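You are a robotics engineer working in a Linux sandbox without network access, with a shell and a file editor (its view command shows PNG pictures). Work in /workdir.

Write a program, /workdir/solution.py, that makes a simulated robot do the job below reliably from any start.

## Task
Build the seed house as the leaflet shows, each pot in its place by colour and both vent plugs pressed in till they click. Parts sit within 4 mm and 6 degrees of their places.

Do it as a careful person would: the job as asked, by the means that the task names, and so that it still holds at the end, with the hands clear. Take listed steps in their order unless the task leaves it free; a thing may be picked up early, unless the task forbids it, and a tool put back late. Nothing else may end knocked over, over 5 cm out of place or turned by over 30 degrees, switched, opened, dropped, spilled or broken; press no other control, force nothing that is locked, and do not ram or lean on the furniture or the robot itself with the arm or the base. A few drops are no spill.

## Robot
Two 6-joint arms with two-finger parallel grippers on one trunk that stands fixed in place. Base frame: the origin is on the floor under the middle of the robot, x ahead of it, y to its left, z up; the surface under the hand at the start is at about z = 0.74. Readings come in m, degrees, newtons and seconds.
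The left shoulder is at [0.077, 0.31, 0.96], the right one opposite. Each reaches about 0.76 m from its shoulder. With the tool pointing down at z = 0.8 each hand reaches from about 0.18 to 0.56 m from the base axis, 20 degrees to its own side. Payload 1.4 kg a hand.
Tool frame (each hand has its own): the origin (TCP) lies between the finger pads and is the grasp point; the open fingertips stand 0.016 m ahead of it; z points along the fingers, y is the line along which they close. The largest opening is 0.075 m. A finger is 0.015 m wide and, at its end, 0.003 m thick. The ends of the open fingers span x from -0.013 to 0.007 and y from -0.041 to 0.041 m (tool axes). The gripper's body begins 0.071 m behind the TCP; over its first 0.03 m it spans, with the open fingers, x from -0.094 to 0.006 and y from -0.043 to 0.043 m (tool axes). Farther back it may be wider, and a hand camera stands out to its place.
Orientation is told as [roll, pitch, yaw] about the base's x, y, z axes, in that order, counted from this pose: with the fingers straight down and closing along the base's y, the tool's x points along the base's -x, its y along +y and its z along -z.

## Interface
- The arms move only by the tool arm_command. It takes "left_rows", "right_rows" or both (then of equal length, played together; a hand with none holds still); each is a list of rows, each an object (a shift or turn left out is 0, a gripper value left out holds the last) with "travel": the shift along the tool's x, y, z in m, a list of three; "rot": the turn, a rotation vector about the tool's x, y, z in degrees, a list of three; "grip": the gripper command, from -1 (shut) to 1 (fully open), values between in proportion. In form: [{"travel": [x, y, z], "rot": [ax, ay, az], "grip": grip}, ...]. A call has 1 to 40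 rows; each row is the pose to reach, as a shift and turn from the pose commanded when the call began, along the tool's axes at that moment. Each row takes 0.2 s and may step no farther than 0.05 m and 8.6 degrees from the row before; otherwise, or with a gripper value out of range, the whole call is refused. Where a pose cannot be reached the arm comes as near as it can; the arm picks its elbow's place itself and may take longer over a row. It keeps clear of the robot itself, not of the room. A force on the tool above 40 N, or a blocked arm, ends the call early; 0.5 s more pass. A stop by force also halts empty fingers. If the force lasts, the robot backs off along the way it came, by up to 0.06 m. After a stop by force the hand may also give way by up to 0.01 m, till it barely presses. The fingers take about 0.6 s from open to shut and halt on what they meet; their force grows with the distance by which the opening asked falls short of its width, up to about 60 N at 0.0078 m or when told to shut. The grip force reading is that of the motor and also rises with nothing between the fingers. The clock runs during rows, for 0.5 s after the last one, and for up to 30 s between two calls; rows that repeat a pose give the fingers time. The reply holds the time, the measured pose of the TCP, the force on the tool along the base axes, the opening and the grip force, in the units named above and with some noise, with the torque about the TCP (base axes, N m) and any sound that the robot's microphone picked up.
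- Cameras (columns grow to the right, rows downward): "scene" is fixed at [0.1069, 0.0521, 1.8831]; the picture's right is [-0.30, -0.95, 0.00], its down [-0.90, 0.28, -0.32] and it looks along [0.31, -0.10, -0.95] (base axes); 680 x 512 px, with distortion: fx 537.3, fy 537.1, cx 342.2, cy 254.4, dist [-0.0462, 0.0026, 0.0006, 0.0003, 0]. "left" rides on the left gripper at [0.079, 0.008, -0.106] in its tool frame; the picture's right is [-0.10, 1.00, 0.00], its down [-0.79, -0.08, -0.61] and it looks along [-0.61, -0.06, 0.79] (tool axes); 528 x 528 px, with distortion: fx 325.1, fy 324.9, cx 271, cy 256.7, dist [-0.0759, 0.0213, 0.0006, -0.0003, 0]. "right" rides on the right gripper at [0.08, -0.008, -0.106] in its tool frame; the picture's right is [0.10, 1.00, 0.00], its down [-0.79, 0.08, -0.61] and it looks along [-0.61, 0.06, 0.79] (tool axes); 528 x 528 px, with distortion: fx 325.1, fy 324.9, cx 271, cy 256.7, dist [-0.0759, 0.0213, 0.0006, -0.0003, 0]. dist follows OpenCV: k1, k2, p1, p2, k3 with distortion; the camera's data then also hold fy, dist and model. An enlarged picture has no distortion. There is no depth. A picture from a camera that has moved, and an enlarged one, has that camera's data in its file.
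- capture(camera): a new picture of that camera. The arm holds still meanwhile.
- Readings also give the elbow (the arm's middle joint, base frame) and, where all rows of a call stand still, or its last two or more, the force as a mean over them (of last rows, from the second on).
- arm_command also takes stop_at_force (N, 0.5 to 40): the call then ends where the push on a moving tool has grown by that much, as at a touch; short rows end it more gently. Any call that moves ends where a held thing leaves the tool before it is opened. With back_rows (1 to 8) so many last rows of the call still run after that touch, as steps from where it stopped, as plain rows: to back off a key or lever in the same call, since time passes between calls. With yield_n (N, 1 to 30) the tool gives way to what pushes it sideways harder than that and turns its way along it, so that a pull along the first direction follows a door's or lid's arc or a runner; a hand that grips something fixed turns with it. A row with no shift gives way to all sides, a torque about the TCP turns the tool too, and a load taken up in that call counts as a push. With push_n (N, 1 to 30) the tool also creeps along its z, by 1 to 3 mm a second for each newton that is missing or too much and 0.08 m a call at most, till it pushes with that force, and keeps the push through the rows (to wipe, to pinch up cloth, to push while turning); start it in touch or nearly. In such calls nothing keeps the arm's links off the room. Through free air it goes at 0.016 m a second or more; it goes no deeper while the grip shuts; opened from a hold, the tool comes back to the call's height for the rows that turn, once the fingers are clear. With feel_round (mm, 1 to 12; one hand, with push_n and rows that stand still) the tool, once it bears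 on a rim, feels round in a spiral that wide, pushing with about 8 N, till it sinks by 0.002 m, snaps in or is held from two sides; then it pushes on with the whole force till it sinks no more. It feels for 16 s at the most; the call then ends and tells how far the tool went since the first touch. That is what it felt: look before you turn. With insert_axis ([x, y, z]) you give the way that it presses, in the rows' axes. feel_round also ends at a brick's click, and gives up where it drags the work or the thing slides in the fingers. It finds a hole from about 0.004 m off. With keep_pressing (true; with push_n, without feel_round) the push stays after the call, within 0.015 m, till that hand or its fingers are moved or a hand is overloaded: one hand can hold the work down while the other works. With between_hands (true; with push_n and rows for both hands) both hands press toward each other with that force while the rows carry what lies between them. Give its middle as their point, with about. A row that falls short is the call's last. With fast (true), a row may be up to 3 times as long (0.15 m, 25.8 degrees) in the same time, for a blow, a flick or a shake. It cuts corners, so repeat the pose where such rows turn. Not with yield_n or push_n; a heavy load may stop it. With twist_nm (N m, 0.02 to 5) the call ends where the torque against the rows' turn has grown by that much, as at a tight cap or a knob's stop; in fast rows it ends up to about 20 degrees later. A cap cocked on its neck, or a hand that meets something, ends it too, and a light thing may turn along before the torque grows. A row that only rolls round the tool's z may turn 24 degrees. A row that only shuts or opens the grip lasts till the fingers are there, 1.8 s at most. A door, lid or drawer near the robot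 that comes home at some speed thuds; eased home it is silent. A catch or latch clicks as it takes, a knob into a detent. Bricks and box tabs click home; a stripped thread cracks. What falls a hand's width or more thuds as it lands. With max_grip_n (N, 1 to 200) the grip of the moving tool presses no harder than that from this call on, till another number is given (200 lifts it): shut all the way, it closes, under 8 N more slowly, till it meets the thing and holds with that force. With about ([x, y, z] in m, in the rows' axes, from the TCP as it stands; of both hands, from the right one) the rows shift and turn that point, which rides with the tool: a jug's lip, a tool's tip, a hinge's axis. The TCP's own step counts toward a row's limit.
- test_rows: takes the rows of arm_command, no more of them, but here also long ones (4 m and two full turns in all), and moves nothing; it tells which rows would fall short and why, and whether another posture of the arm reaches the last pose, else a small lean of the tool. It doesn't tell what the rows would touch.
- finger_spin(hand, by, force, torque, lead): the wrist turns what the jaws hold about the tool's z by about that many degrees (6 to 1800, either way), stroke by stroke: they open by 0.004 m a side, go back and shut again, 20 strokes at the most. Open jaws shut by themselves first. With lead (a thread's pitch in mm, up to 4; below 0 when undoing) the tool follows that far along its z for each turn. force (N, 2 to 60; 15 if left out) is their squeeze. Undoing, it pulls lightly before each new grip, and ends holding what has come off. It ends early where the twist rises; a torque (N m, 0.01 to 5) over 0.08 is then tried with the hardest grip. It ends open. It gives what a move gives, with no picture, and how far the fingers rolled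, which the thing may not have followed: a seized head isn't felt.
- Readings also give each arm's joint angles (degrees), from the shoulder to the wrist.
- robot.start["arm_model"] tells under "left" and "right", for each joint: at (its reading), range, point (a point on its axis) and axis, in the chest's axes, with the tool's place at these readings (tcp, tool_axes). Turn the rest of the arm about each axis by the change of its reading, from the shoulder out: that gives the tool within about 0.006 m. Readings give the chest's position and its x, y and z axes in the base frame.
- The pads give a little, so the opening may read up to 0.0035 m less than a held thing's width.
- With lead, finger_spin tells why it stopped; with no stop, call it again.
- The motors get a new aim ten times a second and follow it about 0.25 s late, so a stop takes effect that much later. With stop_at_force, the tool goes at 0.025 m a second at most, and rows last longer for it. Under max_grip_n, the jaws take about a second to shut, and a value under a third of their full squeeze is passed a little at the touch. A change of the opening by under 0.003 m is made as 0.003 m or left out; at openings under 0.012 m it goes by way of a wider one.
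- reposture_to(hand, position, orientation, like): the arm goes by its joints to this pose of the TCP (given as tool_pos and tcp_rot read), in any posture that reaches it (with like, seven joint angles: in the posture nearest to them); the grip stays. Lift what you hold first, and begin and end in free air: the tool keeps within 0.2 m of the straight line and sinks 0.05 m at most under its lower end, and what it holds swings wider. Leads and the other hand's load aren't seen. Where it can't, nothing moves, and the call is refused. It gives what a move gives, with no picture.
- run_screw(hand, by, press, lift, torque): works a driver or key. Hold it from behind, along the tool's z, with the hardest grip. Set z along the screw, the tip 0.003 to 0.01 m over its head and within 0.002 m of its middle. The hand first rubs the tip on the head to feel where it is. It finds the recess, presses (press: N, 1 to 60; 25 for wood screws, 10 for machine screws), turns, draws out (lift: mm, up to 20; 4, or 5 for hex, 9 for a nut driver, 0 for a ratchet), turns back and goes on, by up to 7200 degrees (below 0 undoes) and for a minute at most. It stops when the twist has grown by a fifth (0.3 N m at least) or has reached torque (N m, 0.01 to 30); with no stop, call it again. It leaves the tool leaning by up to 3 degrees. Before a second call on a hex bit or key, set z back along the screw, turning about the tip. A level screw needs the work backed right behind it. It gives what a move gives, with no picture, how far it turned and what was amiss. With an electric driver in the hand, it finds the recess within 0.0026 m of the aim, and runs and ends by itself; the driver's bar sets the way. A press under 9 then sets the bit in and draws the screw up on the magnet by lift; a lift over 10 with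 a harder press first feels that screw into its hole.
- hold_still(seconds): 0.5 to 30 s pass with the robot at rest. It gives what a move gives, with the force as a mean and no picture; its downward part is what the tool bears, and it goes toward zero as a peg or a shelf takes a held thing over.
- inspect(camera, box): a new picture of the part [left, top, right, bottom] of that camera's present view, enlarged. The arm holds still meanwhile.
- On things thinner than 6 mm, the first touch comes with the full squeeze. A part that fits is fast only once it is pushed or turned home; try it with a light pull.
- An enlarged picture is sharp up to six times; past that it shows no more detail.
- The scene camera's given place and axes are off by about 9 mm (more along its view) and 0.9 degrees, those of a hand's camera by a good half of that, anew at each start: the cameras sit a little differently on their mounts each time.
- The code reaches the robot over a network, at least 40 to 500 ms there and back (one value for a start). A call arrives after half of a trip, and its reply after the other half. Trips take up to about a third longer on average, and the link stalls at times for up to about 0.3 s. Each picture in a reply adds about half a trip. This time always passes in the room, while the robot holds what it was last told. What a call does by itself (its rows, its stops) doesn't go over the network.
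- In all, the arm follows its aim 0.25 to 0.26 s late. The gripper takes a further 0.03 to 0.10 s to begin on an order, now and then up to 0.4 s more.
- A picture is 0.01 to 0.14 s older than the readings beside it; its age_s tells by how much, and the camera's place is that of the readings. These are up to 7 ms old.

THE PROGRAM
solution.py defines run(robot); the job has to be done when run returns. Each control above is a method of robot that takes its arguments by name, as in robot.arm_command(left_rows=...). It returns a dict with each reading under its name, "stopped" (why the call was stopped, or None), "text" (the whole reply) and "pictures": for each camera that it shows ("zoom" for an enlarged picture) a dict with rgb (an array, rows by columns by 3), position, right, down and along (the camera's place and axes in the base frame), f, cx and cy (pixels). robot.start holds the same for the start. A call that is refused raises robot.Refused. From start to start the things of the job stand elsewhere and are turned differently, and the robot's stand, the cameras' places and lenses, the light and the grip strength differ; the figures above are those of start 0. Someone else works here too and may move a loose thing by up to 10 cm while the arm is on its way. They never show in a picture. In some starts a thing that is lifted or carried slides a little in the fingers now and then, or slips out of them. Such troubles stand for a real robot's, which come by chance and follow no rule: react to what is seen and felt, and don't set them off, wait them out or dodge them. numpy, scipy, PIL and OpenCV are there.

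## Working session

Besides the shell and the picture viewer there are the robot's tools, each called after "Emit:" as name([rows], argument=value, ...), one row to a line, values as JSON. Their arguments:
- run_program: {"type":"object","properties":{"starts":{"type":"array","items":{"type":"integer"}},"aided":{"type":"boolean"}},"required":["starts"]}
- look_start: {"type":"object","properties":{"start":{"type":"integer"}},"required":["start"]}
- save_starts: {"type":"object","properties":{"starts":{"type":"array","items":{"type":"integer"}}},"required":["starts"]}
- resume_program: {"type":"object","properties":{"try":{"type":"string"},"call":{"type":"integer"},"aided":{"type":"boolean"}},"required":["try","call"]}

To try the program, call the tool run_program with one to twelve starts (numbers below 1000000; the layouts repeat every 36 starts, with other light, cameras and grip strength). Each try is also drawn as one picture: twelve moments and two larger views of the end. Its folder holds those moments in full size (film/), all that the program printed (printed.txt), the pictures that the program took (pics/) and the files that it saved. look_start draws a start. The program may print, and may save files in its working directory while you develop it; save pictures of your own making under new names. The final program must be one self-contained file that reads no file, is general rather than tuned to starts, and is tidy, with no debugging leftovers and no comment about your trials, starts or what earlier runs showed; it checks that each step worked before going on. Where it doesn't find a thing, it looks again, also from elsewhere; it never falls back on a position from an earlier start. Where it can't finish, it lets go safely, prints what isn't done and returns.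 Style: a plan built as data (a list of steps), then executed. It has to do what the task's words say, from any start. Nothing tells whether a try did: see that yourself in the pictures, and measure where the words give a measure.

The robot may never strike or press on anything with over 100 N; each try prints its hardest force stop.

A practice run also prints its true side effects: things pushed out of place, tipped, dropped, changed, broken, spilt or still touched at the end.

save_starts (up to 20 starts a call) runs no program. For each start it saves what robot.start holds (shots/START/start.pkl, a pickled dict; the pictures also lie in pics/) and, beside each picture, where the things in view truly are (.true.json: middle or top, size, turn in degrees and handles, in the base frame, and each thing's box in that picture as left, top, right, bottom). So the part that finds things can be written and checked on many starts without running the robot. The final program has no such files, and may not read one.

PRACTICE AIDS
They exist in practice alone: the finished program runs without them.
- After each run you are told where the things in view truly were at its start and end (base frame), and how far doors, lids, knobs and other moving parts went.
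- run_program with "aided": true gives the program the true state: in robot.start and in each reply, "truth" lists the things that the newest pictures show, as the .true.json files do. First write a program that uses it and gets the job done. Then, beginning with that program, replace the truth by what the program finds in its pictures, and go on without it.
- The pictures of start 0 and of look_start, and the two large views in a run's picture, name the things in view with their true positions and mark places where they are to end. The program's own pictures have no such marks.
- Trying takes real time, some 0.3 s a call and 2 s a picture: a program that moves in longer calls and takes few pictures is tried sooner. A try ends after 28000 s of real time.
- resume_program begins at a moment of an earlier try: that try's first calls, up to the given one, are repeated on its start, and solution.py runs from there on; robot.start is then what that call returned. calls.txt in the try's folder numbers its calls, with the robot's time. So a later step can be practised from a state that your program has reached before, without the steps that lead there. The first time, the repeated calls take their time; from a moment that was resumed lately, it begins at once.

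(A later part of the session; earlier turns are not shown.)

```bash
cd /workdir && cat src/h_skills.py
```

```text
# ---------------------------------------------------------------- taking and placing

BACK_OFF = 0.045
LIFT = 0.04
IN_FINGERS = spread(0.002, 0.002, 1.5, 1.5)
FIRST_SIGHT = spread(0.004, 0.003, 1.5, 1.5)
NEXT_SIGHT = spread(0.001, 0.001, 0.5, 0.5)
PANES = (LONG_PANE, SHORT_PANE)
SHOULDER = np.eye(6)[1]


def raised(pose, height):
    return shift(z=height) @ pose


def backed(tool, distance=BACK_OFF):
    return tool @ shift(z=-distance)


def close_up(thing):
    """Points around which a picture is to be enlarged; only a plug is small enough to need it."""
    return [apply(thing.pose, box_edges((0.04, 0.04, 0.025), 0.04)[:, :3])] * (thing.kind is PLUG)


def see(world, thing, pictures, doubt=ON_TABLE):
    """Measures a thing anew and tells how far it is from where it was believed to be."""
    fit = world.measure(thing, pictures, doubt)
    if fit.agreement < GOOD_FIT:
        raise thing.missing()
    believed, thing.pose = thing.pose, fit.pose
    return stride(believed, fit.pose)[0]


def see_load(world, arm, pictures):
    """Measures, with the hand's own camera, how the load lies in the fingers."""
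    thing = arm.load
    for doubt in (IN_FINGERS, 16 * IN_FINGERS):
        fit = fit_pose(pictures, thing.kind.shape, thing.pose, thing.kind.doubt(doubt),
                       world.blinds([thing]))
        if fit.agreement >= GOOD_FIT:
            thing.pose, arm.in_hand = fit.pose, inverse(arm.tool) @ fit.pose
            return


def close_on(world, arm, thing, grip):
    """Comes to the thing, looks at it from near by and shuts the fingers on it."""
    kind, colour = thing.kind, thing.colour
    world.park(world.other(arm))
    for _ in range(3):
        world.travel(arm, arm.joints_for(backed(thing.pose @ grip)), kind.opening)
        pictures = world.look(arm, close_up(thing))
        if see(world, thing, pictures, FROM_AFAR) < 0.006:
            break
    if kind is POT:
        thing.hue = hue(pictures[0], thing.pose)
        name_colours(world)
        if thing.colour != colour:
            raise Trouble(f'the pot is {thing.colour}, not {colour}')
    tool = thing.pose @ grip
    arm.follow([arm.line(arm.tool, backed(tool, 0.03)), arm.line(backed(tool, 0.03), tool)], 0.05)
    arm.set_fingers(0)
    arm.load, arm.in_hand, arm.taken_from = thing, inverse(arm.tool) @ thing.pose, thing.pose
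    arm.in_hand[1, 3] = inverse(grip)[1, 3]
    if not arm.holds():
        raise Trouble(f'the fingers have missed the {thing}')


def take(world, arm, thing, grip):
    close_on(world, arm, thing, grip)
    on_house = thing.pose[2, 3] > TABLE + 0.02
    arm.slide_to(raised(arm.tool, thing.kind.depth + 0.02 if on_house else LIFT))
    thing.pose = arm.tool @ arm.in_hand
    if thing.kind not in PANES:
        see_load(world, arm, world.look(arm, close_up(thing)))


def let_go(arm):
    thing = arm.load
    thing.pose = arm.tool @ arm.in_hand
    arm.load = None
    arm.set_fingers(thing.kind.opening)
    arm.slide_to(backed(arm.tool))


def set_down(world, arm, spot):
    """Stands the load on the table and sees that it stands."""
    thing = arm.load
    world.travel(arm, arm.joints_for(raised(spot, 0.02) @ inverse(arm.in_hand)))
    see_load(world, arm, world.look(arm, close_up(thing)))
    arm.slide_to(raised(spot, -0.001) @ inverse(arm.in_hand), 0.04)
    let_go(arm)
    thing.pose = standing(*thing.pose[:2, 3], heading(thing.pose))
    see(world, thing, world.look(arm, close_up(thing)))


def slide_base(world, arm, grip, path):
    """Pinches the base between two holes and skims it over the table along a path of poses."""
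    base = world.base
    close_on(world, arm, base, grip)
    tools = raised(path, 0.012) @ grip
    arm.follow([arm.line(arm.tool, tools[0]), arm.joints_for(tools),
                arm.line(tools[-1], path[-1] @ grip)], 0.05, rest=2)
    let_go(arm)
    see(world, base, world.look(arm), FROM_AFAR)
    world.move_house(base.pose)


def shoulder_turn(arm, joints, height):
    """How far the shoulder alone has to turn to bring the load to this height."""
    levels = (arm.tool_at(np.array([joints, joints + SHOULDER])) @ arm.in_hand)[:, 2, 3]
    return (height - levels[0]) / (levels[1] - levels[0])


def miss(arm, joints, mouth):
    """By how many times its play the load would miss the mouth if the shoulder lowered it."""
    joints = joints + SHOULDER * shoulder_turn(arm, joints, mouth[2, 3])
    off = inverse(mouth) @ arm.tool_at(joints) @ arm.in_hand
    return np.r_[off[:2, 3], heading(off)] / arm.load.kind.play


def line_up(arm, mouth):
    """Trims single joints, while friction holds the others, till the load hovers over the mouth."""
    extra = np.zeros(6)
    for count in range(16):
        left = miss(arm, arm.joints, mouth)
        effects = 100 * (np.array([miss(arm, arm.joints + nudge, mouth)
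                                   for nudge in 0.01 * np.eye(6)]) - left)
        level = abs((arm.tool @ arm.in_hand)[2, 3] - mouth[2, 3] - 0.007) < 0.002
        if level and norm(left) < 0.8 + count / 20:
            return
        step = np.zeros(6)
        for _ in range(2):
            if norm(left) > 0.6:
                steps = -(effects @ left) / (norm(effects) ** 2 + 0.5)
                joint = 2 + np.argmin(norm(left + steps[:, None] * effects)[2:])
                step[joint], left = step[joint] + steps[joint], left + steps[joint] * effects[joint]
        step = np.clip(step, -2, 2)
        step[1] = shoulder_turn(arm, arm.joints + step, mouth[2, 3] + 0.007)
        step[1] *= abs(step[1]) > 0.25
        before = arm.read
        arm.send([before + step + np.sign(step) * (0.8 * FRICTION_LAG + extra)] * 2)
        extra += 0.6 * np.clip(np.sign(step) * (before + step - arm.read), -0.3, 0.3)


def hover(arm, mouth):
    """Brings the load to where the shoulder alone would lower it into the mouth."""
    joints = arm.joints_for(mouth @ inverse(arm.in_hand))
    joints += SHOULDER * shoulder_turn(arm, joints, mouth[2, 3] + 0.011)
    arm.follow([np.linspace(arm.joints, joints, 5)], 0.04)
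    line_up(arm, mouth)


def dip(arm, height):
    """Lowers the load by the shoulder, leaning a little against the elbow's wish to follow."""
    angle = shoulder_turn(arm, arm.joints, height) + FRICTION_LAG[1]
    arm.send([arm.read + [0, angle, -0.25, 0, 0, 0]] * 2)


def station(world, eye, seat, points, but, liking):
    """Places the free hand where it sees the points and leaves the other room for its work."""
    arm = world.other(eye)
    tools = raised(seat, np.linspace(0, arm.load.kind.depth + 0.03, 3)) @ inverse(arm.in_hand)
    tools = np.concatenate([tools, [backed(tools[0])]])
    world.go_to_see(eye, points, [arm.load, *but], liking, their_path=arm.joints_for(tools))


def see_from_outside(world, arm, pictures, doubt):
    """Measures the load in the other hand's pictures, which the base ties to the room."""
    world.register(pictures, ON_TABLE)
    for spreading in (doubt, 9 * FIRST_SIGHT):
        fit = world.measure(arm.load, pictures, spreading)
        if fit.agreement >= GOOD_FIT:
            arm.load.pose, arm.in_hand = fit.pose, inverse(arm.tool) @ fit.pose
            return
    raise Trouble(f'the {arm.load} is not to be seen')


def watch_pane(world, arm, seat):
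    """The other hand's view of a pane and of the two loose posts whose grooves take it."""
    pane, eye = arm.load, world.other(arm)
    ends = np.outer([-0.5, 0.5], [pane.kind.blocks[0].size[0], 0, 0])
    tops = apply(raised(seat, pane.kind.depth), ends)
    posts = [min(world.all(POST), key=lambda post: post.distance(top)) for top in tops]
    station(world, eye, seat, np.vstack([tops + [0, 0, z] for z in (-0.1, 0, 0, 0.08)]), posts,
            lambda _, towards: -8 * np.abs(np.abs(towards @ seat[:3, 1]) - 0.3))

    def observe(doubt, _=None):
        pictures = world.look(eye, tops[:, None])
        see_from_outside(world, arm, pictures, doubt)
        fits = [world.measure(post, [pictures[0], zoom], spread(0.0004, 0.0002, 1.2, 1))
                for post, zoom in zip(posts, pictures[1:])]
        heads = np.array([apply(inverse(seat) @ fit.pose, [0, 0, POST_SIZE[2]]) for fit in fits])
        along, across, height = (apply(inverse(seat) @ pane.pose, ends) - heads).T
        inside = (np.abs(along).max() < 0.0092 and np.ptp(along) < 0.017
                  and np.abs(across).max() < 0.0014 and height.max() < -0.003)
        yaw = np.degrees(np.arctan2(*(heads[1] - heads[0])[1::-1]))
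        return seat @ standing(*heads.mean(0)[:2], yaw, pane.kind.depth), inside
    return eye, observe


def watch_roof(world, arm, seat):
    """The other hand's view of the roof over the house."""
    roof, eye, mouth = arm.load, world.other(arm), raised(seat, ROOF.depth)
    corners = rectangle(*ROOF_SIZE[:2])
    points = np.vstack([apply(mouth, corners),
                        apply(world.base.pose, rectangle(*BASE_SIZE[:2], z=BASE_SIZE[2]))])
    station(world, eye, seat, points, [world.base],
            lambda _, towards: -6 * np.abs(towards[:, 2] + 0.6))

    def observe(doubt, _=None):
        see_from_outside(world, arm, world.look(eye, [points]), doubt)
        return mouth, apply(inverse(mouth) @ roof.pose, corners)[:, 2].max() < -0.003
    return eye, observe


def host_of(world, kind):
    """What a part of this kind is set into."""
    return world.all(ROOF)[0] if kind is PLUG else world.base


def host_seen(world, kind, pictures):
    """What carries poses on the host, as it is believed to be, to where the pictures show them."""
    host = host_of(world, kind)
    fit = world.measure(host, pictures, ON_TABLE)
    if fit.agreement < GOOD_FIT:
        raise world.base.missing()
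    return fit.pose @ inverse(host.pose)


def watch_own(world, arm, seat):
    """The hand's own view of a small load and of the hole for it.

    This view tells the hole's distance badly, so the height at which the load is held up corrects it.
    """
    thing, felt = arm.load, 0.0

    def observe(_, touch_above=np.inf):
        nonlocal felt
        thing.pose = arm.tool @ arm.in_hand
        pictures = world.look(arm, close_up(thing))
        see_load(world, arm, pictures)
        mouth = host_seen(world, thing.kind, pictures) @ raised(seat, thing.kind.depth)
        height = (inverse(mouth) @ thing.pose)[2, 3]
        if height - felt > touch_above:
            felt = height + 0.0004
        ray = pictures[0].pose[:3, 3] - mouth[:3, 3]
        return shift(*ray * felt / ray[2]) @ mouth, height - felt < -0.0025
    return arm, observe


def push_home(arm, mouth):
    """Lowers a load that has entered; tells whether it went all the way."""
    home = mouth @ shift(z=-arm.load.kind.depth - 0.001) @ inverse(arm.in_hand)
    arm.slide_to(home, 0.04)
    return (arm.tool - home)[2, 3] < 0.012


def work_in(arm, observe):
    """Lines the load up and dips it till it is seen to enter, then lowers it into its seat."""
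    mouth, _ = observe(FIRST_SIGHT)
    trims = None
    for _ in range(24):
        if trims is None:
            hover(arm, mouth)
            trims = 0
        elif norm(miss(arm, arm.joints, mouth)) > 1.3 + 0.3 * trims:
            line_up(arm, mouth)
            trims += 1
        else:
            dip(arm, mouth[2, 3] - 0.0065)
            trims = None
        mouth, inside = observe(NEXT_SIGHT, 0.0008 if trims is None else np.inf)
        if inside and push_home(arm, mouth):
            return
        if inside:
            mouth, _ = observe(FIRST_SIGHT, -0.008)
            arm.slide_to(raised(mouth, 0.012) @ inverse(arm.in_hand), 0.04)
            trims = None
    arm.slide_to(raised(arm.tool, 0.025))
    raise Trouble(f'the {arm.load} does not go in')


def seen_offset(world, eye, thing, seat):
    """How a part lies relative to its seat as this hand sees it, or None if it does not see it."""
    thing.pose = seat
    pictures = world.look(eye, close_up(thing))
    seat = host_seen(world, thing.kind, pictures) @ seat
    for doubt in (spread(0.001, 0.003, 1.5, 1.5), spread(0.005, 0.008, 6, 4)):
        fit = fit_pose(pictures, thing.kind.shape, seat, thing.kind.doubt(doubt), world.blinds([thing]))
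        if fit.agreement >= GOOD_FIT:
            return inverse(seat) @ fit.pose
    return None


def check_seated(world, eye, thing, seat):
    """Sees that a part sits in its seat; two more looks from aside settle a doubtful first one."""
    points, offset = apply(seat, thing.kind.balls()[:, :3]), None
    for around in (None, 0.0, 1.0):
        with contextlib.suppress(Trouble):
            if around is not None:
                before = unit(points.mean(0) - (eye.tool @ eye.mount)[:3, 3])
                world.go_to_see(eye, points, [thing], near=0.25, liking=lambda _, towards: (
                    -6 * np.abs(towards[:, 2] + 0.6) - 6 * around * towards @ before))
            seen = seen_offset(world, eye, thing, seat)
            offset = offset if seen is None else seen
            if seen is not None and norm(seen[:2, 3]) < 0.003 and seen[2, 3] < 0.004 and tilt(seen) < 5:
                thing.pose, thing.built_in = seat, True
                return
    if offset is None:
        raise thing.missing()
    thing.pose = seat @ offset
    raise Trouble(f'the {thing} does not sit in its place')


def insert(world, arm, seat):
    """Sets the load into its seat, lets go and sees that it sits there."""
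    thing, kind = arm.load, arm.load.kind
    world.park(world.other(arm))
    world.travel(arm, arm.joints_for(raised(seat, kind.depth + 0.02) @ inverse(arm.in_hand)))
    watch = watch_pane if kind in PANES else watch_roof if kind is ROOF else watch_own
    eye, observe = watch(world, arm, seat)
    work_in(arm, observe)
    let_go(arm)
    check_seated(world, eye, thing, seat)


def press(world, arm, plug, tool):
    """Pushes on a plug's knob with shut fingers, harder and harder, till it clicks."""
    world.park(world.other(arm))
    world.travel(arm, arm.joints_for(raised(tool, 0.02)), PLUG.opening)
    seat = plug.pose
    see(world, plug, world.look(arm, close_up(plug)))
    tool, plug.pose = shift(*(plug.pose - seat)[:3, 3]) @ tool, seat
    arm.set_fingers(0)
    arm.slide_to(tool, 0.03)
    aim, touching = arm.aim, arm.tool
    for depth in np.arange(0.005, 0.071, 0.005):
        arm.send([aim + arm.joints_for(raised(touching, -depth)) - arm.joints_for(touching)] * 2)
        plug.clicked = 'snap' in arm.reply.get('heard', '')
        if plug.clicked or stride(touching, arm.tool)[0] > 0.008:
            break
    arm.send([aim] * 2)
    arm.slide_to(raised(arm.tool, 0.03))
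    if not plug.clicked:
        raise Trouble('the plug has not clicked')
```

```bash
cd /workdir && cat src/i_choices.py src/j_plan.py
```

```text
# ---------------------------------------------------------------- choosing hands, grips and places

def risk(spare, scale):
    """A cost that is 1 where nothing is to spare, fades with more, and bars less."""
    return np.where(spare < 0, np.inf, np.exp(-np.maximum(spare, 0) / scale))


def joint_risk(arm, joints):
    spare = np.minimum(joints - arm.errors[:6] - JOINT_LOW, JOINT_HIGH - joints + arm.errors[:6])
    return risk(spare.min(0) - 3, 4).sum(-1) + 0.03 * norm(joints[0, ..., 4:] / [60, 90]) ** 2


def reach(arm, kind, poses, grips, inserting):
    """Joint angles on the way to and from a part in these poses and their risk, by turn and grip."""
    tools = kind.alike(poses[..., None, :, :])[..., None, :, :] @ grips
    lift = kind.depth + 0.02 if inserting else LIFT
    joints = arm.joints_for(np.array([tools, backed(tools), raised(tools, lift)]))
    cost = joint_risk(arm, joints)
    if inserting:  # a nearly stretched arm is too clumsy for it
        cost += risk(joints[2, ..., 2] - (42 if kind in PANES else 28), 4)
    return joints, cost


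def obstruction(world, thing, pose, eyes):
    """The share of a thing's height that pots and posts hide from each of these eyes."""
    height = thing.kind.blocks[0].size[2]
    points = apply(pose, lattice([0], [0], np.linspace(0.3, 1, 4) * height))
    rays = points + np.linspace(0.1, 0.7, 9)[:, None, None, None] * (eyes[:, None] - points)
    return np.any([other.distance(rays) < 0.002 for other in world.resting([thing])
                   if other.kind in (POT, POST)], (0, 1)).mean(-1)


def mistrust(arm, tools):
    """A cost for tool poses like those in which this arm has had trouble."""
    strides = [stride(setback, tools) for setback in arm.setbacks]
    return sum(0.6 * np.exp(-(far / 0.1) ** 4 - (angle / 25) ** 2) for far, angle in strides)


def access(world, arm, thing, pose, grips, inserting=False):
    """The risk, by turn and grip, of having the hand at a thing that is in this pose."""
    joints, cost = reach(arm, thing.kind, pose, grips, inserting)
    usable = np.isfinite(cost)
    at, before, above = joints[:, usable]
    gaps = [world.gaps(arm, station, thing.kind.opening, but=[thing])
            for station in (at, (at + before) / 2, before, above)]
    cost[usable] += risk(np.min(gaps, 0) - 0.0015, 0.003).sum(0)
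    if usable.any():
        cost[usable] += mistrust(arm, arm.tool_at(at))
        if not inserting:
            eyes = (arm.tool_at(before) @ arm.mount)[:, :3, 3]
            cost[usable] += 0.8 * obstruction(world, thing, pose, eyes) ** 2
    return cost


def awkwardness(grips):
    return 0.15 * (tilt(grips @ DOWN) / 45) ** 2 + 2 * norm(grips[:, :2, 3]) + 0.4 * np.abs(grips[:, 0, 1])


def rough_risks(world, kind, poses, inserting):
    """By arm, pose and grip, the risk to the joints alone at the best turn."""
    return np.array([np.concatenate([reach(arm, kind, chunk, kind.grips, inserting)[1].min(-2)
                                     for chunk in np.array_split(poses, len(poses) // 50 + 1)])
                     for arm in world.arms.values()])


def rough_transfers(kind, taking, placing):
    """The least risk, over arms and grips, from each place of taking to each of placing."""
    return np.array([(start[:, None] + placing + awkwardness(kind.grips)).min((0, 2))
                     for start in taking.swapaxes(0, 1)])


def cheapest_matching(costs):
    """The least sum over all ways to give each column a row of its own."""
    rows, columns = costs.shape[:2]
    return np.min([sum(costs[row, column] for column, row in enumerate(chosen))
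                   for chosen in itertools.permutations(range(rows), columns)], 0)


@dataclass
class Transfer:
    cost: float
    arm: Arm
    thing: Thing
    grip: np.ndarray
    goal: np.ndarray


def transfers(world, things, goals, inserting):
    """The best way to take each thing to each goal, as rows of things."""
    kind, options = things[0].kind, []
    for arm in world.arms.values():
        taking = [access(world, arm, thing, thing.pose, kind.grips) for thing in things]
        placing = [access(world, arm, things[0], goal, kind.grips, inserting).min(0) for goal in goals]
        options.append([])
        for (thing, start), (goal, end) in itertools.product(zip(things, taking), zip(goals, placing)):
            costs = start + end + awkwardness(kind.grips)
            turned, grip = np.unravel_index(np.argmin(costs), costs.shape)
            options[-1].append(Transfer(costs.min(), arm, thing, kind.alike(np.eye(4))[turned]
                                        @ kind.grips[grip], goal))
    best = [min(both, key=lambda option: option.cost) for both in zip(*options)]
    return np.array(best).reshape(len(things), len(goals))


def best_turn(world, arm, goal, inserting):
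    """Of the poses in which the load would look as in the goal, the one the arm does best."""
    costs = access(world, arm, arm.load, goal, inverse(arm.in_hand)[None], inserting)[:, 0]
    return costs.min(), arm.load.kind.alike(goal)[np.argmin(costs)]


def free_spots(world, thing, keep_off=()):
    """Poses on the bare table, well away from other things and from these poses of the base."""
    (near, right), (far, left) = world.table
    points = lattice(np.arange(near + 0.02, far - 0.02, 0.025),
                     np.arange(right + 0.02, left - 0.02, 0.025), [TABLE + 0.02])
    others = world.resting([thing]) + [Thing(BASE, pose) for pose in keep_off]
    room = np.min([other.distance(points) for other in others], 0) - max(thing.kind.blocks[0].size[:2]) / 2
    return standing(*points[room > 0.025, :2].T), risk(room[room > 0.025] - 0.025, 0.015)


def detour(world, thing, seat, keep_off=()):
    """The best transfer to a spot on the table from which the thing can be taken to the seat."""
    kind = thing.kind
    spots, costs = free_spots(world, thing, keep_off)
    there = rough_risks(world, kind, spots, False)
    costs += rough_transfers(kind, rough_risks(world, kind, thing.pose[None], False), there)[0]
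    placing = np.array([access(world, arm, thing, seat, kind.grips, True).min(0, keepdims=True)
                        for arm in world.arms.values()])
    onward = rough_transfers(kind, there, placing)[:, 0]
    order = np.argsort(costs + onward)[:8]
    options = transfers(world, [thing], spots[order], False)[0] if len(order) else []
    for option, index in zip(options, order):
        option.cost += onward[index]
    return min(options, key=lambda option: option.cost, default=Transfer(np.inf, *[None] * 4))


def next_transfer(world, things, seats):
    """Which thing to take to which seat first, so that the others can follow."""
    kind = things[0].kind
    options = transfers(world, things, seats, True)
    later = rough_transfers(kind, rough_risks(world, kind, np.array([t.pose for t in things]), False),
                            rough_risks(world, kind, np.array(seats), True))
    ranks = [option.cost - 0.5 * norm(option.goal[:3, 3] - option.arm.root)
             + cheapest_matching(np.delete(np.delete(np.minimum(later, 5), row, 0), column, 1))
             for (row, column), option in np.ndenumerate(options)]
    return options.flat[np.argmin(ranks)]


def base_paths(start, goal):
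    """Paths of poses to the goal, turning either way, early or late, straight or in a bow."""
    share = np.linspace(0, 1, 10)
    paces = [share, share ** 3, 1 - (1 - share) ** 3]
    (x, y), (ahead, aside) = start[:2, 3], (goal - start)[:2, 3]
    turning = (heading(goal) - heading(start)) % 180
    return np.array([standing(x + ahead * x_pace, y + aside * y_pace + bow * np.sin(np.pi * share),
                              heading(start) + angle * yaw_pace)
                     for bow in (0, 0.03, 0.06) for angle in (turning, turning - 180) if abs(angle) < 125
                     for x_pace, y_pace, yaw_pace in itertools.product(paces, repeat=3)])


def in_the_way(world, paths):
    """For each small loose thing, which of the base's paths come too near it."""
    return {thing: BASE.blocks[0].distance(apply(inverse(paths), thing.pose[:3, 3])).min(-1) < 0.036
            for thing in world.things if thing.kind.round and not thing.built_in}


def rough_site_costs(world, sites, jobs):
    """For each pose of the base, roughly the risk of taking the parts of these jobs to their seats."""
    total = np.zeros(len(sites))
    for kind, places in reversed(jobs):
        live = np.flatnonzero(np.isfinite(total))
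        taking = np.array([[access(world, arm, thing, thing.pose, kind.grips).min(0)
                            for thing in world.all(kind)] for arm in world.arms.values()])
        costs = [rough_transfers(kind, taking, rough_risks(world, kind, sites[live] @ place, True))
                 for place in places]
        total[live] += cheapest_matching(np.stack(costs, 1))
    return total


def site_cost(world, site, jobs):
    """The same for one pose, with the growing house in the hands' way."""
    world, total = world.with_only(world.things + [Thing(BASE, site)]), 0.0
    for kind, places in jobs:
        options = transfers(world, world.all(kind), site @ places, True)
        total += cheapest_matching(np.array([[option.cost for option in row] for row in options]))
        world.things = world.resting(world.all(kind)) + [Thing(kind, site @ place) for place in places]
    return total


def base_gaps(things, poses, height=0.02):
    """By thing and pose of the base, the distance from the thing to the base's rim."""
    rim = apply(poses, frame_points(*BASE_SIZE[:2], height, 0.02))
    return np.array([thing.distance(rim).min(-1) for thing in things])


def choose_slide(world, goal, fixed):
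    """The cost and the arm, grip and path of the best way to slide the base to this pose."""
    paths = base_paths(world.base.pose, goal)
    gaps = base_gaps(fixed, paths)
    wanted = np.minimum(gaps[..., :1] + 0.002 * np.arange(paths.shape[1]) - 0.002, 0.012)
    paths = paths[(gaps > wanted).all((0, 2))]
    costs = 0.2 * sum(in_the_way(world, paths).values()) + sum(
        stride(paths[:, :-1], paths[:, 1:])[0].T) + np.ptp(np.unwrap(heading(paths), period=360), 1) / 500
    grips = (BASE.alike(np.eye(4))[:, None] @ BASE.grips).reshape(-1, 4, 4)
    loose = [thing for thing in world.things if thing not in fixed]
    best = np.inf, None
    for index, arm in itertools.product(np.argsort(costs)[:4], world.arms.values()):
        tools = paths[index][:, None] @ grips
        joints = arm.joints_for(np.concatenate([tools, backed(tools[[0, -1]])]))
        risks = costs[index] + 0.5 * (joint_risk(arm, joints) + awkwardness(grips))
        for grip in np.argsort(risks)[:6]:
            if risks[grip] < best[0] and world.gaps(arm, joints[:, grip], BASE.opening, but=loose).min() > 0.01:
                best = risks[grip], (arm, grips[grip], paths[index])
    return best


def choose_site(world, jobs):
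    """How the base had best be slid: an arm, its grip and a path, or None to leave it."""
    fixed = [thing for thing in world.resting([world.base]) if not thing.kind.round]
    sites = standing(*lattice(np.arange(0.26, 0.53, 0.015), np.arange(-0.16, 0.23, 0.02),
                              np.arange(0, 180, 10)).T)
    sites = np.concatenate([[world.base.pose], sites])
    edge = world.table[0][0]
    overhang = np.maximum(edge - apply(sites, rectangle(*BASE_SIZE[:2]))[..., 0].min(1), 0)
    usable = (overhang < 0.55 * (sites[:, 0, 3] - edge)) & (base_gaps(fixed, sites).min(0) > 0.012)
    usable[0] = True
    sites, overhang = sites[usable], overhang[usable]
    crowding = np.exp(-base_gaps(fixed, sites, 0.09) / 0.015).T @ [
        0.3 if thing.kind in MARKS else 3 for thing in fixed]
    nuisance = 40 * overhang + crowding
    costs = rough_site_costs(world.with_only(fixed), sites, jobs) + nuisance
    best, checked = (site_cost(world.with_only(fixed), sites[0], jobs) + nuisance[0], None), 0
    for index in np.argsort(costs)[:150]:
        if costs[index] + 0.5 < best[0] and (checked < 5 or best[0] > costs[index] + 2):
            cost, slide = choose_slide(world, sites[index], fixed)
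            if costs[index] + 0.4 + cost < best[0]:
                cost += site_cost(world.with_only(fixed), sites[index], jobs) + nuisance[index] + 0.4
                best, checked = min(best, (cost, slide), key=lambda option: option[0]), checked + 1
    return best[1]


# ---------------------------------------------------------------- the plan

def carry(world, transfer):
    """Takes the thing of a transfer in hand."""
    if not np.isfinite(transfer.cost):
        raise Trouble('no hand can take the part to its place')
    take(world, transfer.arm, transfer.thing, transfer.grip)


def put_aside(world, transfer):
    carry(world, transfer)
    set_down(world, transfer.arm, best_turn(world, transfer.arm, transfer.goal, False)[1])


def put_back(world, arm):
    """Frees a hand: a pane goes back into its rack, another part onto the bare table."""
    thing = arm.load
    if thing.kind is BASE:
        let_go(arm)
        raise thing.missing()
    spot = arm.taken_from
    if thing.kind not in PANES:
        spots, costs = free_spots(world, thing)
        costs += reach(arm, thing.kind, spots, inverse(arm.in_hand)[None], False)[1].min((1, 2))
        cost, best = min((best_turn(world, arm, spots[index], False) for index in np.argsort(costs)[:8]),
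                         key=lambda way: way[0], default=(np.inf, None))
        spot = best if np.isfinite(cost) else spot
    set_down(world, arm, spot)


def place_base(world):
    """Slides the base to where the hands can build on it, after clearing its way."""
    jobs = [(step.kind, [place for _, place in step.places]) for step in PLAN
            if step.places and not step.kind.round]
    if arm := world.loaded_arm():
        put_back(world, arm)
    for _ in range(3):
        site = choose_site(world, jobs)
        if site is None:
            return
        arm, grip, path = site
        for thing, blocking in in_the_way(world, path).items():
            if blocking:
                seat = raised(path[-1], 0.05 if thing.kind is POT else 0.13)
                put_aside(world, detour(world, thing, seat, path))
        slide_base(world, arm, grip, path)


def open_seats(world, kind, places):
    seats = [(colour, host_of(world, kind).pose @ place) for colour, place in places]
    return [(colour, seat) for colour, seat in seats if not any(
        thing.built_in and stride(thing.pose, seat)[0] < 0.015 for thing in world.all(kind))]


def fit_parts(world, kind, places):
    """Fills these places with parts of a kind, by way of the table where no hand can do it in one."""
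    while seats := open_seats(world, kind, places):
        colour = seats[0][0]
        seats = [seat for wanted, seat in seats if wanted == colour]
        if arm := world.loaded_arm():
            cost, seat = min((best_turn(world, arm, seat, True) for seat in seats), key=lambda way: way[0])
            if arm.load.colour == colour and cost < (np.inf if kind in (*PANES, ROOF) else 1.5):
                insert(world, arm, seat)
            else:
                put_back(world, arm)
            continue
        things = [thing for thing in world.all(kind) if thing.colour == colour and not thing.built_in]
        transfer = next_transfer(world, things, seats)
        if transfer.cost > 1.5 and kind not in PANES:
            other = min((detour(world, thing, seats[0]) for thing in things), key=lambda way: way.cost)
            if other.cost + 1 < transfer.cost:
                put_aside(world, other)
                continue
        carry(world, transfer)
        insert(world, transfer.arm, best_turn(world, transfer.arm, transfer.goal, True)[1])


def press_plugs(world):
    pushes = np.array([shift(z=0.025) @ turn('y', -lean) @ DOWN @ shift(-0.001, 0, -0.0155)
                       for lean in (10, 15, 20)])
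    for plug in world.all(PLUG):
        if not plug.clicked:
            costs = {arm: access(world, arm, plug, plug.pose, pushes) + awkwardness(pushes)
                     for arm in world.arms.values()}
            arm = min(costs, key=lambda arm: costs[arm].min())
            turned, push = np.unravel_index(np.argmin(costs[arm]), costs[arm].shape)
            press(world, arm, plug, PLUG.alike(plug.pose)[turned] @ pushes[push])


def stand_clear(world):
    for arm in world.arms.values():
        world.park(arm)


@dataclass
class Step:
    text: str
    action: callable
    kind: Kind = None
    places: list = ()  # of a colour and a pose on the base or, for a plug, on the roof

    def carry_out(self, world):
        self.action(world, *[self.kind, self.places] * bool(self.places))


def pot_row(holes, colours):
    return [(colour, shift(x, y, 0.010)) for colour, (x, y) in zip(colours, holes)]


PLAN = [
    Step('learn how the cameras sit', wake),
    Step('find the base', find_base),
    Step("learn the arms' errors", learn_errors),
    Step('find the parts', find_parts),
    Step("find the base's front", read_label),
    Step('set the base within reach', place_base),
    Step('set the back row of pots', fit_parts, POT, pot_row(POT_HOLES[:3], ('blue', 'orange', 'yellow'))),
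    Step('set the front row of pots', fit_parts, POT, pot_row(POT_HOLES[3:], ('yellow', 'blue', 'orange'))),
    Step('stand the posts in their sockets', fit_parts, POST, [('', shift(x, y, 0.0057)) for x, y in SOCKETS]),
    Step('slide the long panes in', fit_parts, LONG_PANE, [('', shift(0, y, 0.028)) for y in (-0.075, 0.075)]),
    Step('slide the short panes in', fit_parts, SHORT_PANE, [('', standing(x, 0, 90, 0.028)) for x in (-0.105, 0.105)]),
    Step('put the roof on', fit_parts, ROOF, [('', shift(z=0.1227))]),
    Step('set the plugs in the vents', fit_parts, PLUG, [('', shift(x, y, 0.0062)) for x, y in VENTS]),
    Step('press the plugs till they click', press_plugs),
    Step('take the hands away', stand_clear)]


def recover(world):
    """Opens fingers that have lost their load and looks for all that has gone missing."""
    for arm in world.arms.values():
        arm.note(world.robot.hold_still(seconds=0.5))
        arm.setbacks.append(arm.tool)
        if arm.load is not None and not arm.holds():
            arm.load.lost = True
            let_go(arm)
    for thing in [thing for thing in world.things if thing.lost]:
        find_again(world, thing)


def attempt(world, step):
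    """Carries out a step, recovering from troubles; gives the last of them if it fails."""
    trouble = None
    for _ in range(8):
        try:
            if trouble:
                recover(world)
            step.carry_out(world)
            return None
        except (Trouble, world.robot.Refused) as error:
            trouble = error
            print(f'{step.text}: {trouble}')
    return trouble


def give_up(world):
    with contextlib.suppress(Trouble, world.robot.Refused):
        if arm := world.loaded_arm():
            put_back(world, arm)
    with contextlib.suppress(Trouble, world.robot.Refused):
        stand_clear(world)


def run(robot):
    world = World(robot)
    for index, step in enumerate(PLAN):
        if attempt(world, step):
            give_up(world)
            print('Not done:', '; '.join(step.text for step in PLAN[index:]))
            return
    print('The seed house is built.')
```

```bash
cd /workdir && ls dev && cat dev/harness.py dev/full.py dev/t1.py dev/show.py dev/panes.py dev/redo.py dev/dryall.sh; ls runs | tail -20
```

```text
colours.py
dims.py
dry.py
dryall.sh
e1.py
e2.py
e3.py
e4.py
edges.pkl
edges2.pkl
ends.py
fits.pkl
fits2.pkl
found0.pkl
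found1.pkl
found10.pkl
found11.pkl
found12.pkl
found13.pkl
found14.pkl
found15.pkl
found16.pkl
found17.pkl
found18.pkl
found19.pkl
found2.pkl
found20.pkl
found21.pkl
found22.pkl
found23.pkl
found3.pkl
found4.pkl
found5.pkl
found6.pkl
found7.pkl
found8.pkl
found9.pkl
full.py
harness.py
k0.py
kin0.py
layouts.pkl
layouts.py
leaf0.py
lib.py
lin.pkl
mk.sh
montage.py
ortho.py
panelooks.pkl
panes.py
plot.py
reach.py
redo.py
show.py
t1.py
t10.py
t11.py
t12.py
t13.py
t14.py
t15.py
t16.py
t17.py
t18.py
t19.py
t2.py
t20.py
t21.py
t22.py
t23.py
t24.py
t25.py
t26.py
t27.py
t28.py
t29.py
t3.py
t30.py
t31.py
t32.py
t33.py
t34.py
t35.py
t36.py
t37.py
t38.py
t39.py
t4.py
t40.py
t41.py
t5.py
t6.py
t7.py
t8.py
t9.py
top.py
v0.py
x1.py
x10.py
x11.py
x12.py
x13.py
x2.py
x3.py
x4.py
x5.py
x6.py
x7.py
x8.py
x9.py
xfer.py
import pickle,time,json,sys,os,traceback
np.set_printoptions(precision=2,suppress=True,linewidth=170)
def mm(T): return (untwist(T)*np.r_[[1000]*3,[57.3]*3]).round(1)
def note(*a): print('%4d'%CALLS[0],*a,file=open('trace.txt','a'))
CALLS=[0];FITS=[0];WORLD=[]
def kind_of(shape): return next((v.name for v in list(globals().values()) if isinstance(v,Kind) and v.shape is shape),'?')
_fit_pose=fit_pose
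def fit_pose(pictures,shape,guess,doubt,blinds=()):
    fit=_fit_pose(pictures,shape,guess,doubt,blinds);name=kind_of(shape)
    note('      fit',name,round(fit.agreement,2),fit.points,mm(inverse(guess)@fit.pose),'#%d'%FITS[0])
    ps=[{k:v for k,v in vars(p).items() if k not in('maps','rgb')}|{'rgb':cv2.imencode('.jpg',p.rgb,[cv2.IMWRITE_JPEG_QUALITY,95])[1]} for p in pictures]
    pickle.dump(dict(pics=ps,kind=name,shape=vars(shape) if name=='?' else None,guess=guess,doubt=doubt,fit=fit.pose,agreement=fit.agreement,blinds=list(blinds)),open('fits.pkl','ab'));FITS[0]+=1
    return fit
def all_kinds(): return {v.name:v for v in globals().values() if isinstance(v,Kind)}
def save_state(W,name):
    st=dict(arms={h:{k:v for k,v in vars(a).items() if k not in('robot','load','reply')} for h,a in W.arms.items()},load={h:W.things.index(a.load) if a.load else None for h,a in W.arms.items()},
        things=[dict(vars(t),kind=t.kind.name,size=t.kind.blocks[0].size) for t in W.things],calls=CALLS[0],table=W.table)
    pickle.dump(st,open(name+'.pkl','wb'));note('STATE',name)
def load_state(robot,path):
    st=pickle.load(open(path,'rb'));W=World(robot);K=all_kinds();W.things=[]
    for t in st['things']:
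        size=t.pop('size');W.things.append(Thing(**dict(t,kind=K.get(t['kind']) or fixture(t['kind'],size))))
    CALLS[0]=st['calls'];W.base=W.all(BASE)[0];W.table=st['table']
    for h,a in W.arms.items():
        a.__dict__.update(st['arms'][h]);a.load=None if st['load'][h] is None else W.things[st['load'][h]]
    return W
class Counted:
    def __init__(s,r): s.r=r;s.start=r.start;s.Refused=r.Refused
    def __getattr__(s,k):
        f=getattr(s.r,k)
        def g(**kw):
            CALLS[0]+=1;r=f(**kw)
            odd=[l for l in r['text'].split('\n') if l and not l.startswith(('left_','right_','chest','time_s','left joints','right joints'))] if k not in('capture','inspect') else []
            if odd or r['stopped']: note('  !',k,r['stopped'],odd)
            return r
        return g
_init=Trouble.__init__
def _trouble(self,*a): note('  TROUBLE',*a);_init(self,*a)
Trouble.__init__=_trouble
def traced(name,show):
    f=globals()[name]
    def g(*a,**k):
        r=f(*a,**k);show(r,*a,**k);return r
    globals()[name]=g
def _watch(name):
    f=globals()[name]
    def g(world,arm,seat):
        eye,o=f(world,arm,seat)
        def observe(*d):
            old=arm.in_hand;mouth,inside=o(*d);note('   obs',mm(inverse(mouth)@arm.load.pose),'new',mm(inverse(old)@arm.in_hand)[:3],'miss',miss(arm,arm.joints,mouth).round(1),'IN' if inside else '');return mouth,inside
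        return eye,observe
    globals()[name]=g
for n in('watch_pane','watch_roof','watch_own'): _watch(n)
traced('dip',lambda r,arm,h:note('   dip',arm.reply[arm.side+'_force']))
traced('seen_offset',lambda r,W,eye,t,seat:note('  SEATED',t,None if r is None else mm(r)))
traced('close_on',lambda r,W,arm,t,g:note('  closed',arm.opening,'off',mm(inverse(inverse(g))@arm.in_hand)))
traced('push_home',lambda r,arm,m:note('   home',r,mm(inverse(m@shift(z=-arm.load.kind.depth))@arm.tool@arm.in_hand)))
traced('press',lambda r,W,arm,p,t:note('  CLICK'))
traced('find_again',lambda r,W,t:note('  FOUND',t,t.pose[:3,3].round(3).tolist(),tilt(t.pose).round()))
_let_go=let_go
def let_go(arm): note('  let go',arm.reply[arm.side+'_force'],(arm.aim-arm.read).round(1));_let_go(arm)
_carry=carry
def carry(W,t):
    if t.arm:
        note('TAKE',t.thing,t.arm.side,'cost %.2f lean %.0f'%(t.cost,tilt(t.grip@DOWN)),t.thing.pose[:2,3],'->',t.goal[:3,3]);save_state(W,'s%d'%CALLS[0])
    _carry(W,t)
_slide_base=slide_base
def slide_base(W,arm,grip,path):
    note('SLIDE',arm.side,path[0,:2,3],heading(path[0]).round(),path[-1,:2,3],heading(path[-1]).round(),'lean',tilt(grip@DOWN).round());save_state(W,'s%d'%CALLS[0]);_slide_base(W,arm,grip,path);note('  slid',mm(inverse(path[-1])@W.base.pose))
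_attempt=attempt
def attempt(W,step):
    note('STEP',step.text,'cpu',round(time.process_time()-T0))
    r=_attempt(W,step)
    if W.base: save_state(W,'s%d'%CALLS[0])
    return r
_run=run;T0=time.process_time()
def run(robot):
    try: _run(Counted(robot))
    except Exception: note(traceback.format_exc());raise
    note('END cpu',round(time.process_time()-T0))
_send=Arm.send
def send(self,aims,opening=None):
    note('send',self.side,self.aim.round(),np.array(aims)[::4].round().tolist())
    try: _send(self,aims,opening)
    finally: note('  read',self.read.round(),self.reply[self.side+'_joint angles'])
Arm.send=send
_reset=Arm.reset_aim
def reset_aim(self): note(self.reply['text']);_reset(self)
Arm.reset_aim=reset_aim
def run(robot):
    W=load_state(Counted(robot),'/workdir/runs/034_start43/s72.pkl')
    def stop(*a): raise Trouble('stop')
    globals()['work_in']=stop
    try: fit_parts(W,POT,PLAN[6].places)
    except Trouble as t: print(t)
exec(open('/workdir/dev/lib.py').read())
def loadfits(run):
    f=open(run+'/fits.pkl','rb');out=[]
    while True:
        try: out.append(pickle.load(f))
        except EOFError: return out
def pics_of(e):
    ps=[]
    for d in e['pics']:
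        p=Picture.__new__(Picture);p.__dict__.update(d);p.rgb=cv2.imdecode(d['rgb'],1);p.maps={};ps.append(p)
    return ps
KN={v.name:v for v in list(globals().values()) if isinstance(v,Kind)}
def shape_of(e): return Shape(**e['shape']) if e['shape'] else KN[e['kind']].shape
if __name__=='__main__':
    F=loadfits(sys.argv[1]);ims=[]
    for a in sys.argv[2:]:
        crop=a.endswith('c');raw=a.endswith('r');i=int(a.rstrip('cr'));e=F[i];sh=shape_of(e)
        for p in pics_of(e):
            p.blinds=p.blinds+e['blinds']
            im=draw(p,[] if raw else [(sh,e['guess'],(0,160,255)),(sh,e['fit'],(255,0,255))],2)
            if crop:
                u=p.project(apply(e['fit'],sh.edges[:,:3]))*2;c=(u.min(0)+u.max(0))/2;h=int(min(np.ptp(u,axis=0).max()*.8+30,528));im=cv2.getRectSubPix(im,(2*h,2*h),tuple(np.clip(c,h,1056-h)))
            im=cv2.resize(im,(528,528),interpolation=cv2.INTER_AREA);cv2.putText(im,f"{i} {e['kind']} {e['agreement']:.2f}",(5,20),0,.6,(255,255,0),2);ims.append(im)
    save(ims,'a',3)
exec(open('/workdir/dev/show.py').read().split("if __name__")[0])
out=[]
for d in sorted(glob.glob('runs/034_start*'))+['runs/033_start0']:
    F=loadfits(d)
    for i,e in enumerate(F):
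        if 'pane' in e['kind'] and e['guess'][2,3]<0.76: out.append((d[-7:],i,e))
pickle.dump(out,open('dev/panelooks.pkl','wb'));print(len(out))
for d,i,e in out:
    eye=apply(inverse(e['guess']),e['pics'][0]['pose'][:3,3])
    if abs(eye[1])<.03: print(d[-2:],i,e['kind'][0],'%.2f'%e['agreement'],(untwist(inverse(e['guess'])@e['fit'])*np.r_[[1000]*3,[57.3]*3]).round().astype(int).tolist(),end=' | ')
__name__='x'
exec(open('/workdir/dev/dry.py').read())
exec(open('/workdir/dev/harness.py').read().replace('def note(*a)','def note0(*a)').replace("def fit_pose(","def fit_pose0(")+"\ndef note(*a): pass")
def state(run,name):
    s=int(run.split('start')[1]);return load_state(FakeRobot(s if s%36<24 else 0),f'/workdir/runs/{run}/{name}.pkl')
#!/bin/bash
cd /workdir; export OMP_NUM_THREADS=1 OPENBLAS_NUM_THREADS=1
echo "$@" | tr ' ' '\n' | timeout 560 xargs -P2 -n3 python3 dev/dry.py 2>&1 | sort -n | sed -E 's/ p[ol][LR]0\.[0-5]\/[0-9]+ / /g;s/ p[ol][LR]0\.[0-5]\/[0-9]+ / /g;s/ p[ol][LR]0\.[0-5]\/[0-9]+ / /g;s/\[0.[0-9]+,0.[0-9],0.[012]\]//g'
032_start32
032_start33
032_start34
032_start35
033_start0
033_start20
033_start7
034_start37
034_start43
034_start45
034_start47
034_start51
034_start55
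034_start56
034_start58
034_start60
034_start63
034_start65
034_start67
035_start43
```

```bash
cd /workdir && cp -r src src_v5 && cat dev/dry.py | head -80; grep -h -A6 "TAKE.*pot" runs/034_start43/trace.txt | grep -v STATE | cut -c1-150 | head -40
```

```text
exec(open('/workdir/dev/lib.py').read())
KN={v.name:v for v in list(globals().values()) if isinstance(v,Kind)}
class FakeRobot:
    def __init__(s,n): s.start=pickle.load(open(f'/workdir/shots/{n%36}/start.pkl','rb'))
def layout(s):
    W=World(FakeRobot(s));rng=np.random.default_rng(s)
    if s>=24:
        st=pickle.load(open(f'runs/032_start{s}/survey.pkl','rb'));T=[(t['kind'],t['pose']) for t in st['things'][2:]]
    else: T=pickle.load(open(f'dev/found{s}.pkl','rb'))
    W.things=W.things[:2]+[Thing(KN[n],p) for n,p in T];W.base=W.all(BASE)[0]
    for p,c in zip(W.all(POT),rng.permutation(2*list(HUES))): p.colour=str(c)
    points = np.vstack([apply(thing.pose, thing.kind.balls()[:, :3]) for thing in W.things if thing.kind in GROUPS and thing.kind is not LEAFLET])
    W.table = points[:, :2].min(0), points[:, :2].max(0)
    if s<24:
        E=pickle.load(open('dev/edges2.pkl','rb'));W.table[0][0]=E[s]
    else: W.table[0][0]=min(W.table[0][0],np.nanmin(pickle.load(open('dev/layouts.pkl','rb'))[s][1]))
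    if s==12: W.things.remove(min(W.all(POT),key=lambda p:p.pose[1,3]));W.things.append(Thing(POT,standing(.3,.22),0,[c for c in HUES if sum(p.colour==c for p in W.all(POT))<2][0]))
    return W
OUT=[]
def send(self,aims,opening=None):
    aims=np.array(aims);r=joint_room(aims).min()
    if r<0: OUT.append(f'LIMIT{r:.0f}')
    self.aim=aims[-1];self.read=aims[-1].copy();self.reply={'heard':'snap'}
    if opening is not None: self.opening=opening
    if self.load: self.load.pose=self.tool@self.in_hand
Arm.send=send;Arm.leading=lambda self,j:self.readings_for(j);Arm.holds=lambda self:True
World.look=lambda *a,**k:[None]
def see(*a): return 0
def see_load(*a): pass
def hue(*a): return 0
def name_colours(*a): pass
def seen_offset(world,eye,thing,seat): thing.pose=seat;return np.eye(4)
def work_in(arm,observe):
    m=raised(SEAT[0],arm.load.kind.depth);arm.slide_to(m@inverse(arm.in_hand));push_home(arm,m)
SEAT=[0];_insert=insert
def insert(world,arm,seat): SEAT[0]=seat;_insert(world,arm,seat)
_carry=carry
def carry(world,t):
    if t.arm: OUT.append(f"{t.thing.kind.name[:2]}{t.arm.side[0].upper()}{t.cost:.1f}/{tilt(t.grip@DOWN):.0f}")
    if len(OUT)>40: raise Trouble('loop')
    _carry(world,t)
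_sd=set_down
def set_down(*a): OUT[-1]+='>T';_sd(*a)
_sb=slide_base
def slide_base(world,arm,grip,path):
    OUT.append(f"BASE{arm.side[0].upper()}({path[0,0,3]:.2f},{path[0,1,3]:.2f},{heading(path[0]):.0f})>({path[-1,0,3]:.2f},{path[-1,1,3]:.2f},{heading(path[-1]):.0f})");_sb(world,arm,grip,path)
_st=station
def station(world,eye,seat,points,but,liking):
    _st(world,eye,seat,points,but,liking);e=(eye.tool@eye.mount)[:3,3];d=points.mean(0)-e
    OUT[-1]+=f"[{norm(d):.2f},{abs(unit(d)@seat[:3,1]):.1f},{hidden(e,points,world.blinds([world.other(eye).load,*but])+world.other(eye).solids()).mean():.1f}]"
    L=apply(inverse(eye.tool@eye.mount),points);u,v=L[:,0]/L[:,2],L[:,1]/L[:,2];fr=((np.abs(u)<.68)&(v>-.68)&(v<.5*np.abs(u)-.16)).mean()
    if fr<1: OUT[-1]+=f'fr{fr:.2f}'

if __name__=='__main__':
  for s in map(int,sys.argv[1:]):
    W=layout(s);OUT.clear();t0=time.time()
    for step in PLAN[5:]:
        try: step.carry_out(W)
        except (Trouble,IndexError) as t:
            OUT.append(f'!!!{step.text[-12:]}: {t}')
            if not isinstance(t,IndexError): break
        if step is PLAN[5]: OUT.append('t%.0f'%(time.time()-t0))
    print(s,*OUT,'t%.0f'%(time.time()-t0),flush=True)
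  55 TAKE blue pot right cost 0.32 lean 0 [ 0.28 -0.02] -> [0.47 0.   0.75]
  58       fit pot 0.91 91 [-2.7  1.1  1.9  0.1  0.3  0. ] #45
  60   closed 0.042 off [ 3.   1.7  2.   0.4 -0.4 -0.1]
  62       fit pot 0.95 77 [-0.6  0.3  0.3  0.2  0.1  0. ] #46
  64       fit pot 0.87 77 [ 0.2  0.2 -0.1  0.3 -0.2  0. ] #47
  64       fit base 0.8 167 [-0.1 -1.1  1.4 -0.2 -0.   0.1] #48
--
  72 TAKE orange pot right cost 0.36 lean 0 [0.31 0.15] -> [ 0.46 -0.06  0.75]
  74       fit pot 0.59 92 [-0.4 -2.2  0.6  0.5  0.3 -0. ] #55
  76   closed 0.0418 off [ 0.1 -0.1  1.3  0.3 -0.2  0.1]
  78       fit pot 0.84 85 [-2.2  2.9  4.  -0.1 -0.1 -0. ] #56
  79   ! arm_command None ['right hand out of reach, approached as far as the arm can: row 24 (row 24: joint 6 at its end (1 is at the shoulder); shor
  80   TROUBLE the right arm fell short: out of reach
--
  88 TAKE orange pot right cost 0.26 lean 0 [ 0.23 -0.01] -> [ 0.46 -0.06  0.75]
  90       fit pot 0.64 91 [ 0.1 -0.  -0.1  0.2  0.   0. ] #59
  92   closed 0.0418 off [ 2.7 -2.7  2.3 -0.4 -0.3  0.1]
  94       fit pot 0.91 76 [ 0.4  0.   3.5 -0.5 -0.7  0. ] #60
  96   ! arm_command None ['right hand out of reach, approached as far as the arm can: row 16 (row 16: joint 6 at its end (1 is at the shoulder); shor
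  97   TROUBLE the right arm fell short: out of reach
--
 105 TAKE orange pot right cost 0.26 lean 0 [ 0.24 -0.01] -> [ 0.46 -0.06  0.75]
 107       fit pot 0.57 91 [ 0.4 -0.4 -0.   0.2 -0.1  0. ] #63
 109   closed 0.0418 off [ 2.5 -2.5  2.8 -0.7 -0.2 -0.1]
 111       fit pot 0.93 74 [-0.3  0.1  3.1 -0.6 -0.3  0. ] #64
 113   ! arm_command None ['right hand out of reach, approached as far as the arm can: row 19 (row 19: joint 6 at its end (1 is at the shoulder); shor
 114   TROUBLE the right arm fell short: out of reach
--
 122 TAKE orange pot right cost 0.26 lean 0 [ 0.24 -0.01] -> [ 0.46 -0.06  0.75]
 124       fit pot 0.87 91 [-0.5 -0.3  3.1 -0.1 -0.4  0. ] #67
 126   closed 0.042 off [ 2.3 -2.3  2.7 -0.6 -0.3  0.1]
 128       fit pot 0.93 76 [ 0.6 -0.3  0.3 -0.1 -0.3 -0. ] #68
 130       fit pot 0.91 76 [ 0.1 -0.1 -0.1 -0.1 -0.1  0. ] #69
 130       fit base 0.72 109 [-0.1 -0.5  0.7 -0.2  0.1  0.2] #70
--
 140 TAKE yellow pot left cost 0.45 lean 35 [0.4  0.24] -> [ 0.46 -0.12  0.75]
 143       fit pot 0.78 110 [-0.  -1.9 -2.8  0.3  0.3  0. ] #77
 145   closed 0.0418 off [ 0.1 -0.   1.6 -0.  -0.4  0.1]
 147       fit pot 0.71 86 [ 0.3 -0.2 -0.5  0.4 -0.1  0. ] #78
 149       fit pot 0.78 87 [ 0.5 -0.2 -0.  -0.1 -0.2  0. ] #79
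```

```bash
cd /workdir && python3 - <<'E'
import re,glob,numpy as np
for kind in ('pot','post','pane','roof','plug'):
    rows=[]
    for f in sorted(glob.glob('runs/034_*/trace.txt')):
        cur=None;L=open(f).read().split('\n')
        for i,l in enumerate(L):
            if 'TAKE' in l: cur=l
            if 'SLIDE' in l: cur=None
            if 'closed' in l and cur and kind in cur:
                v=[float(x) for x in re.search(r'\[(.*)\]',l).group(1).split()]
                nx=next((m for m in L[i+1:i+3] if ' fit ' in m),None)
                w=[float(x) for x in re.search(r'\[(.*)\]',nx).group(1).split()] if nx and kind!='pane' else [0]*6
                rows.append(v+w+[float(re.search(r'closed (\S+)',l).group(1))*1000])
    r=np.array(rows);np.set_printoptions(precision=1,suppress=True,linewidth=170)
    print(kind,len(r));print(' mean',r.mean(0));print(' sd  ',r.std(0));print(' min ',r.min(0));print(' max ',r.max(0))
E
```

```text
pot 84
 mean [ 1.9 -0.2  2.  -0.  -0.4  0.   0.6 -0.2  0.3  0.  -0.1  0.  42. ]
 sd   [1.3 1.5 0.9 0.3 0.2 0.2 0.9 0.7 0.9 0.3 0.3 0.  0.3]
 min  [-2.4 -3.3 -1.2 -0.7 -0.8 -0.4 -2.2 -2.1 -0.9 -0.6 -0.9 -0.  41.6]
 max  [ 4.9  3.4  3.7  0.5  0.3  0.5  2.7  2.9  4.3  0.7  1.  -0.  42.6]
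post 48
 mean [ 0.2  0.2  2.2 -0.  -0.  -0.   0.2 -0.2 -0.1 -0.1  0.3  0.3 19.3]
 sd   [2.6 1.  1.6 0.3 0.5 0.2 1.  1.1 1.6 0.8 0.6 0.9 0.1]
 min  [-5.2 -2.  -1.5 -0.6 -1.  -0.4 -2.1 -1.8 -6.8 -1.3 -1.  -1.7 19. ]
 max  [ 5.5  5.5  5.3  1.1  0.9  0.3  3.3  2.1  3.2  2.6  2.2  2.8 19.6]
pane 47
 mean [ 1.4  0.   2.1  0.  -0.3 -0.   0.   0.   0.   0.   0.   0.   2.1]
 sd   [1.9 0.  1.5 0.2 0.3 0.2 0.  0.  0.  0.  0.  0.  0.1]
 min  [-1.9  0.  -0.6 -0.4 -1.  -0.4  0.   0.   0.   0.   0.   0.   2. ]
 max  [6.1 0.  6.2 0.3 0.3 0.3 0.  0.  0.  0.  0.  0.  2.4]
roof 11
 mean [ 0.1  0.6  0.6  0.1 -0.  -0.   0.2 -0.3 -0.5  0.  -0.2 -0.  24.5]
 sd   [ 1.2  1.2  1.6  0.2  0.2  0.2  0.9  0.7  0.7  0.4  0.2  0.3 17.8]
 min  [-1.2  0.  -2.  -0.2 -0.5 -0.4 -1.2 -2.3 -2.1 -0.8 -0.6 -0.6 13.5]
 max  [ 3.1  4.1  3.   0.6  0.3  0.3  2.2  0.5  0.9  0.5  0.2  0.4 53.7]
plug 22
 mean [-0.5 -0.   0.6  0.  -0.  -0.   0.6 -0.  -0.1  0.3  0.   0.  20.4]
 sd   [1.6 0.5 1.4 0.1 0.3 0.2 1.2 0.3 0.6 0.3 0.3 0.  0.1]
 min  [-4.1 -1.2 -2.2 -0.3 -0.6 -0.3 -1.5 -0.7 -1.8 -0.1 -0.3  0.  20.1]
 max  [ 2.9  0.9  3.6  0.3  0.6  0.4  4.5  0.7  1.   1.1  0.6  0.  20.6]
```

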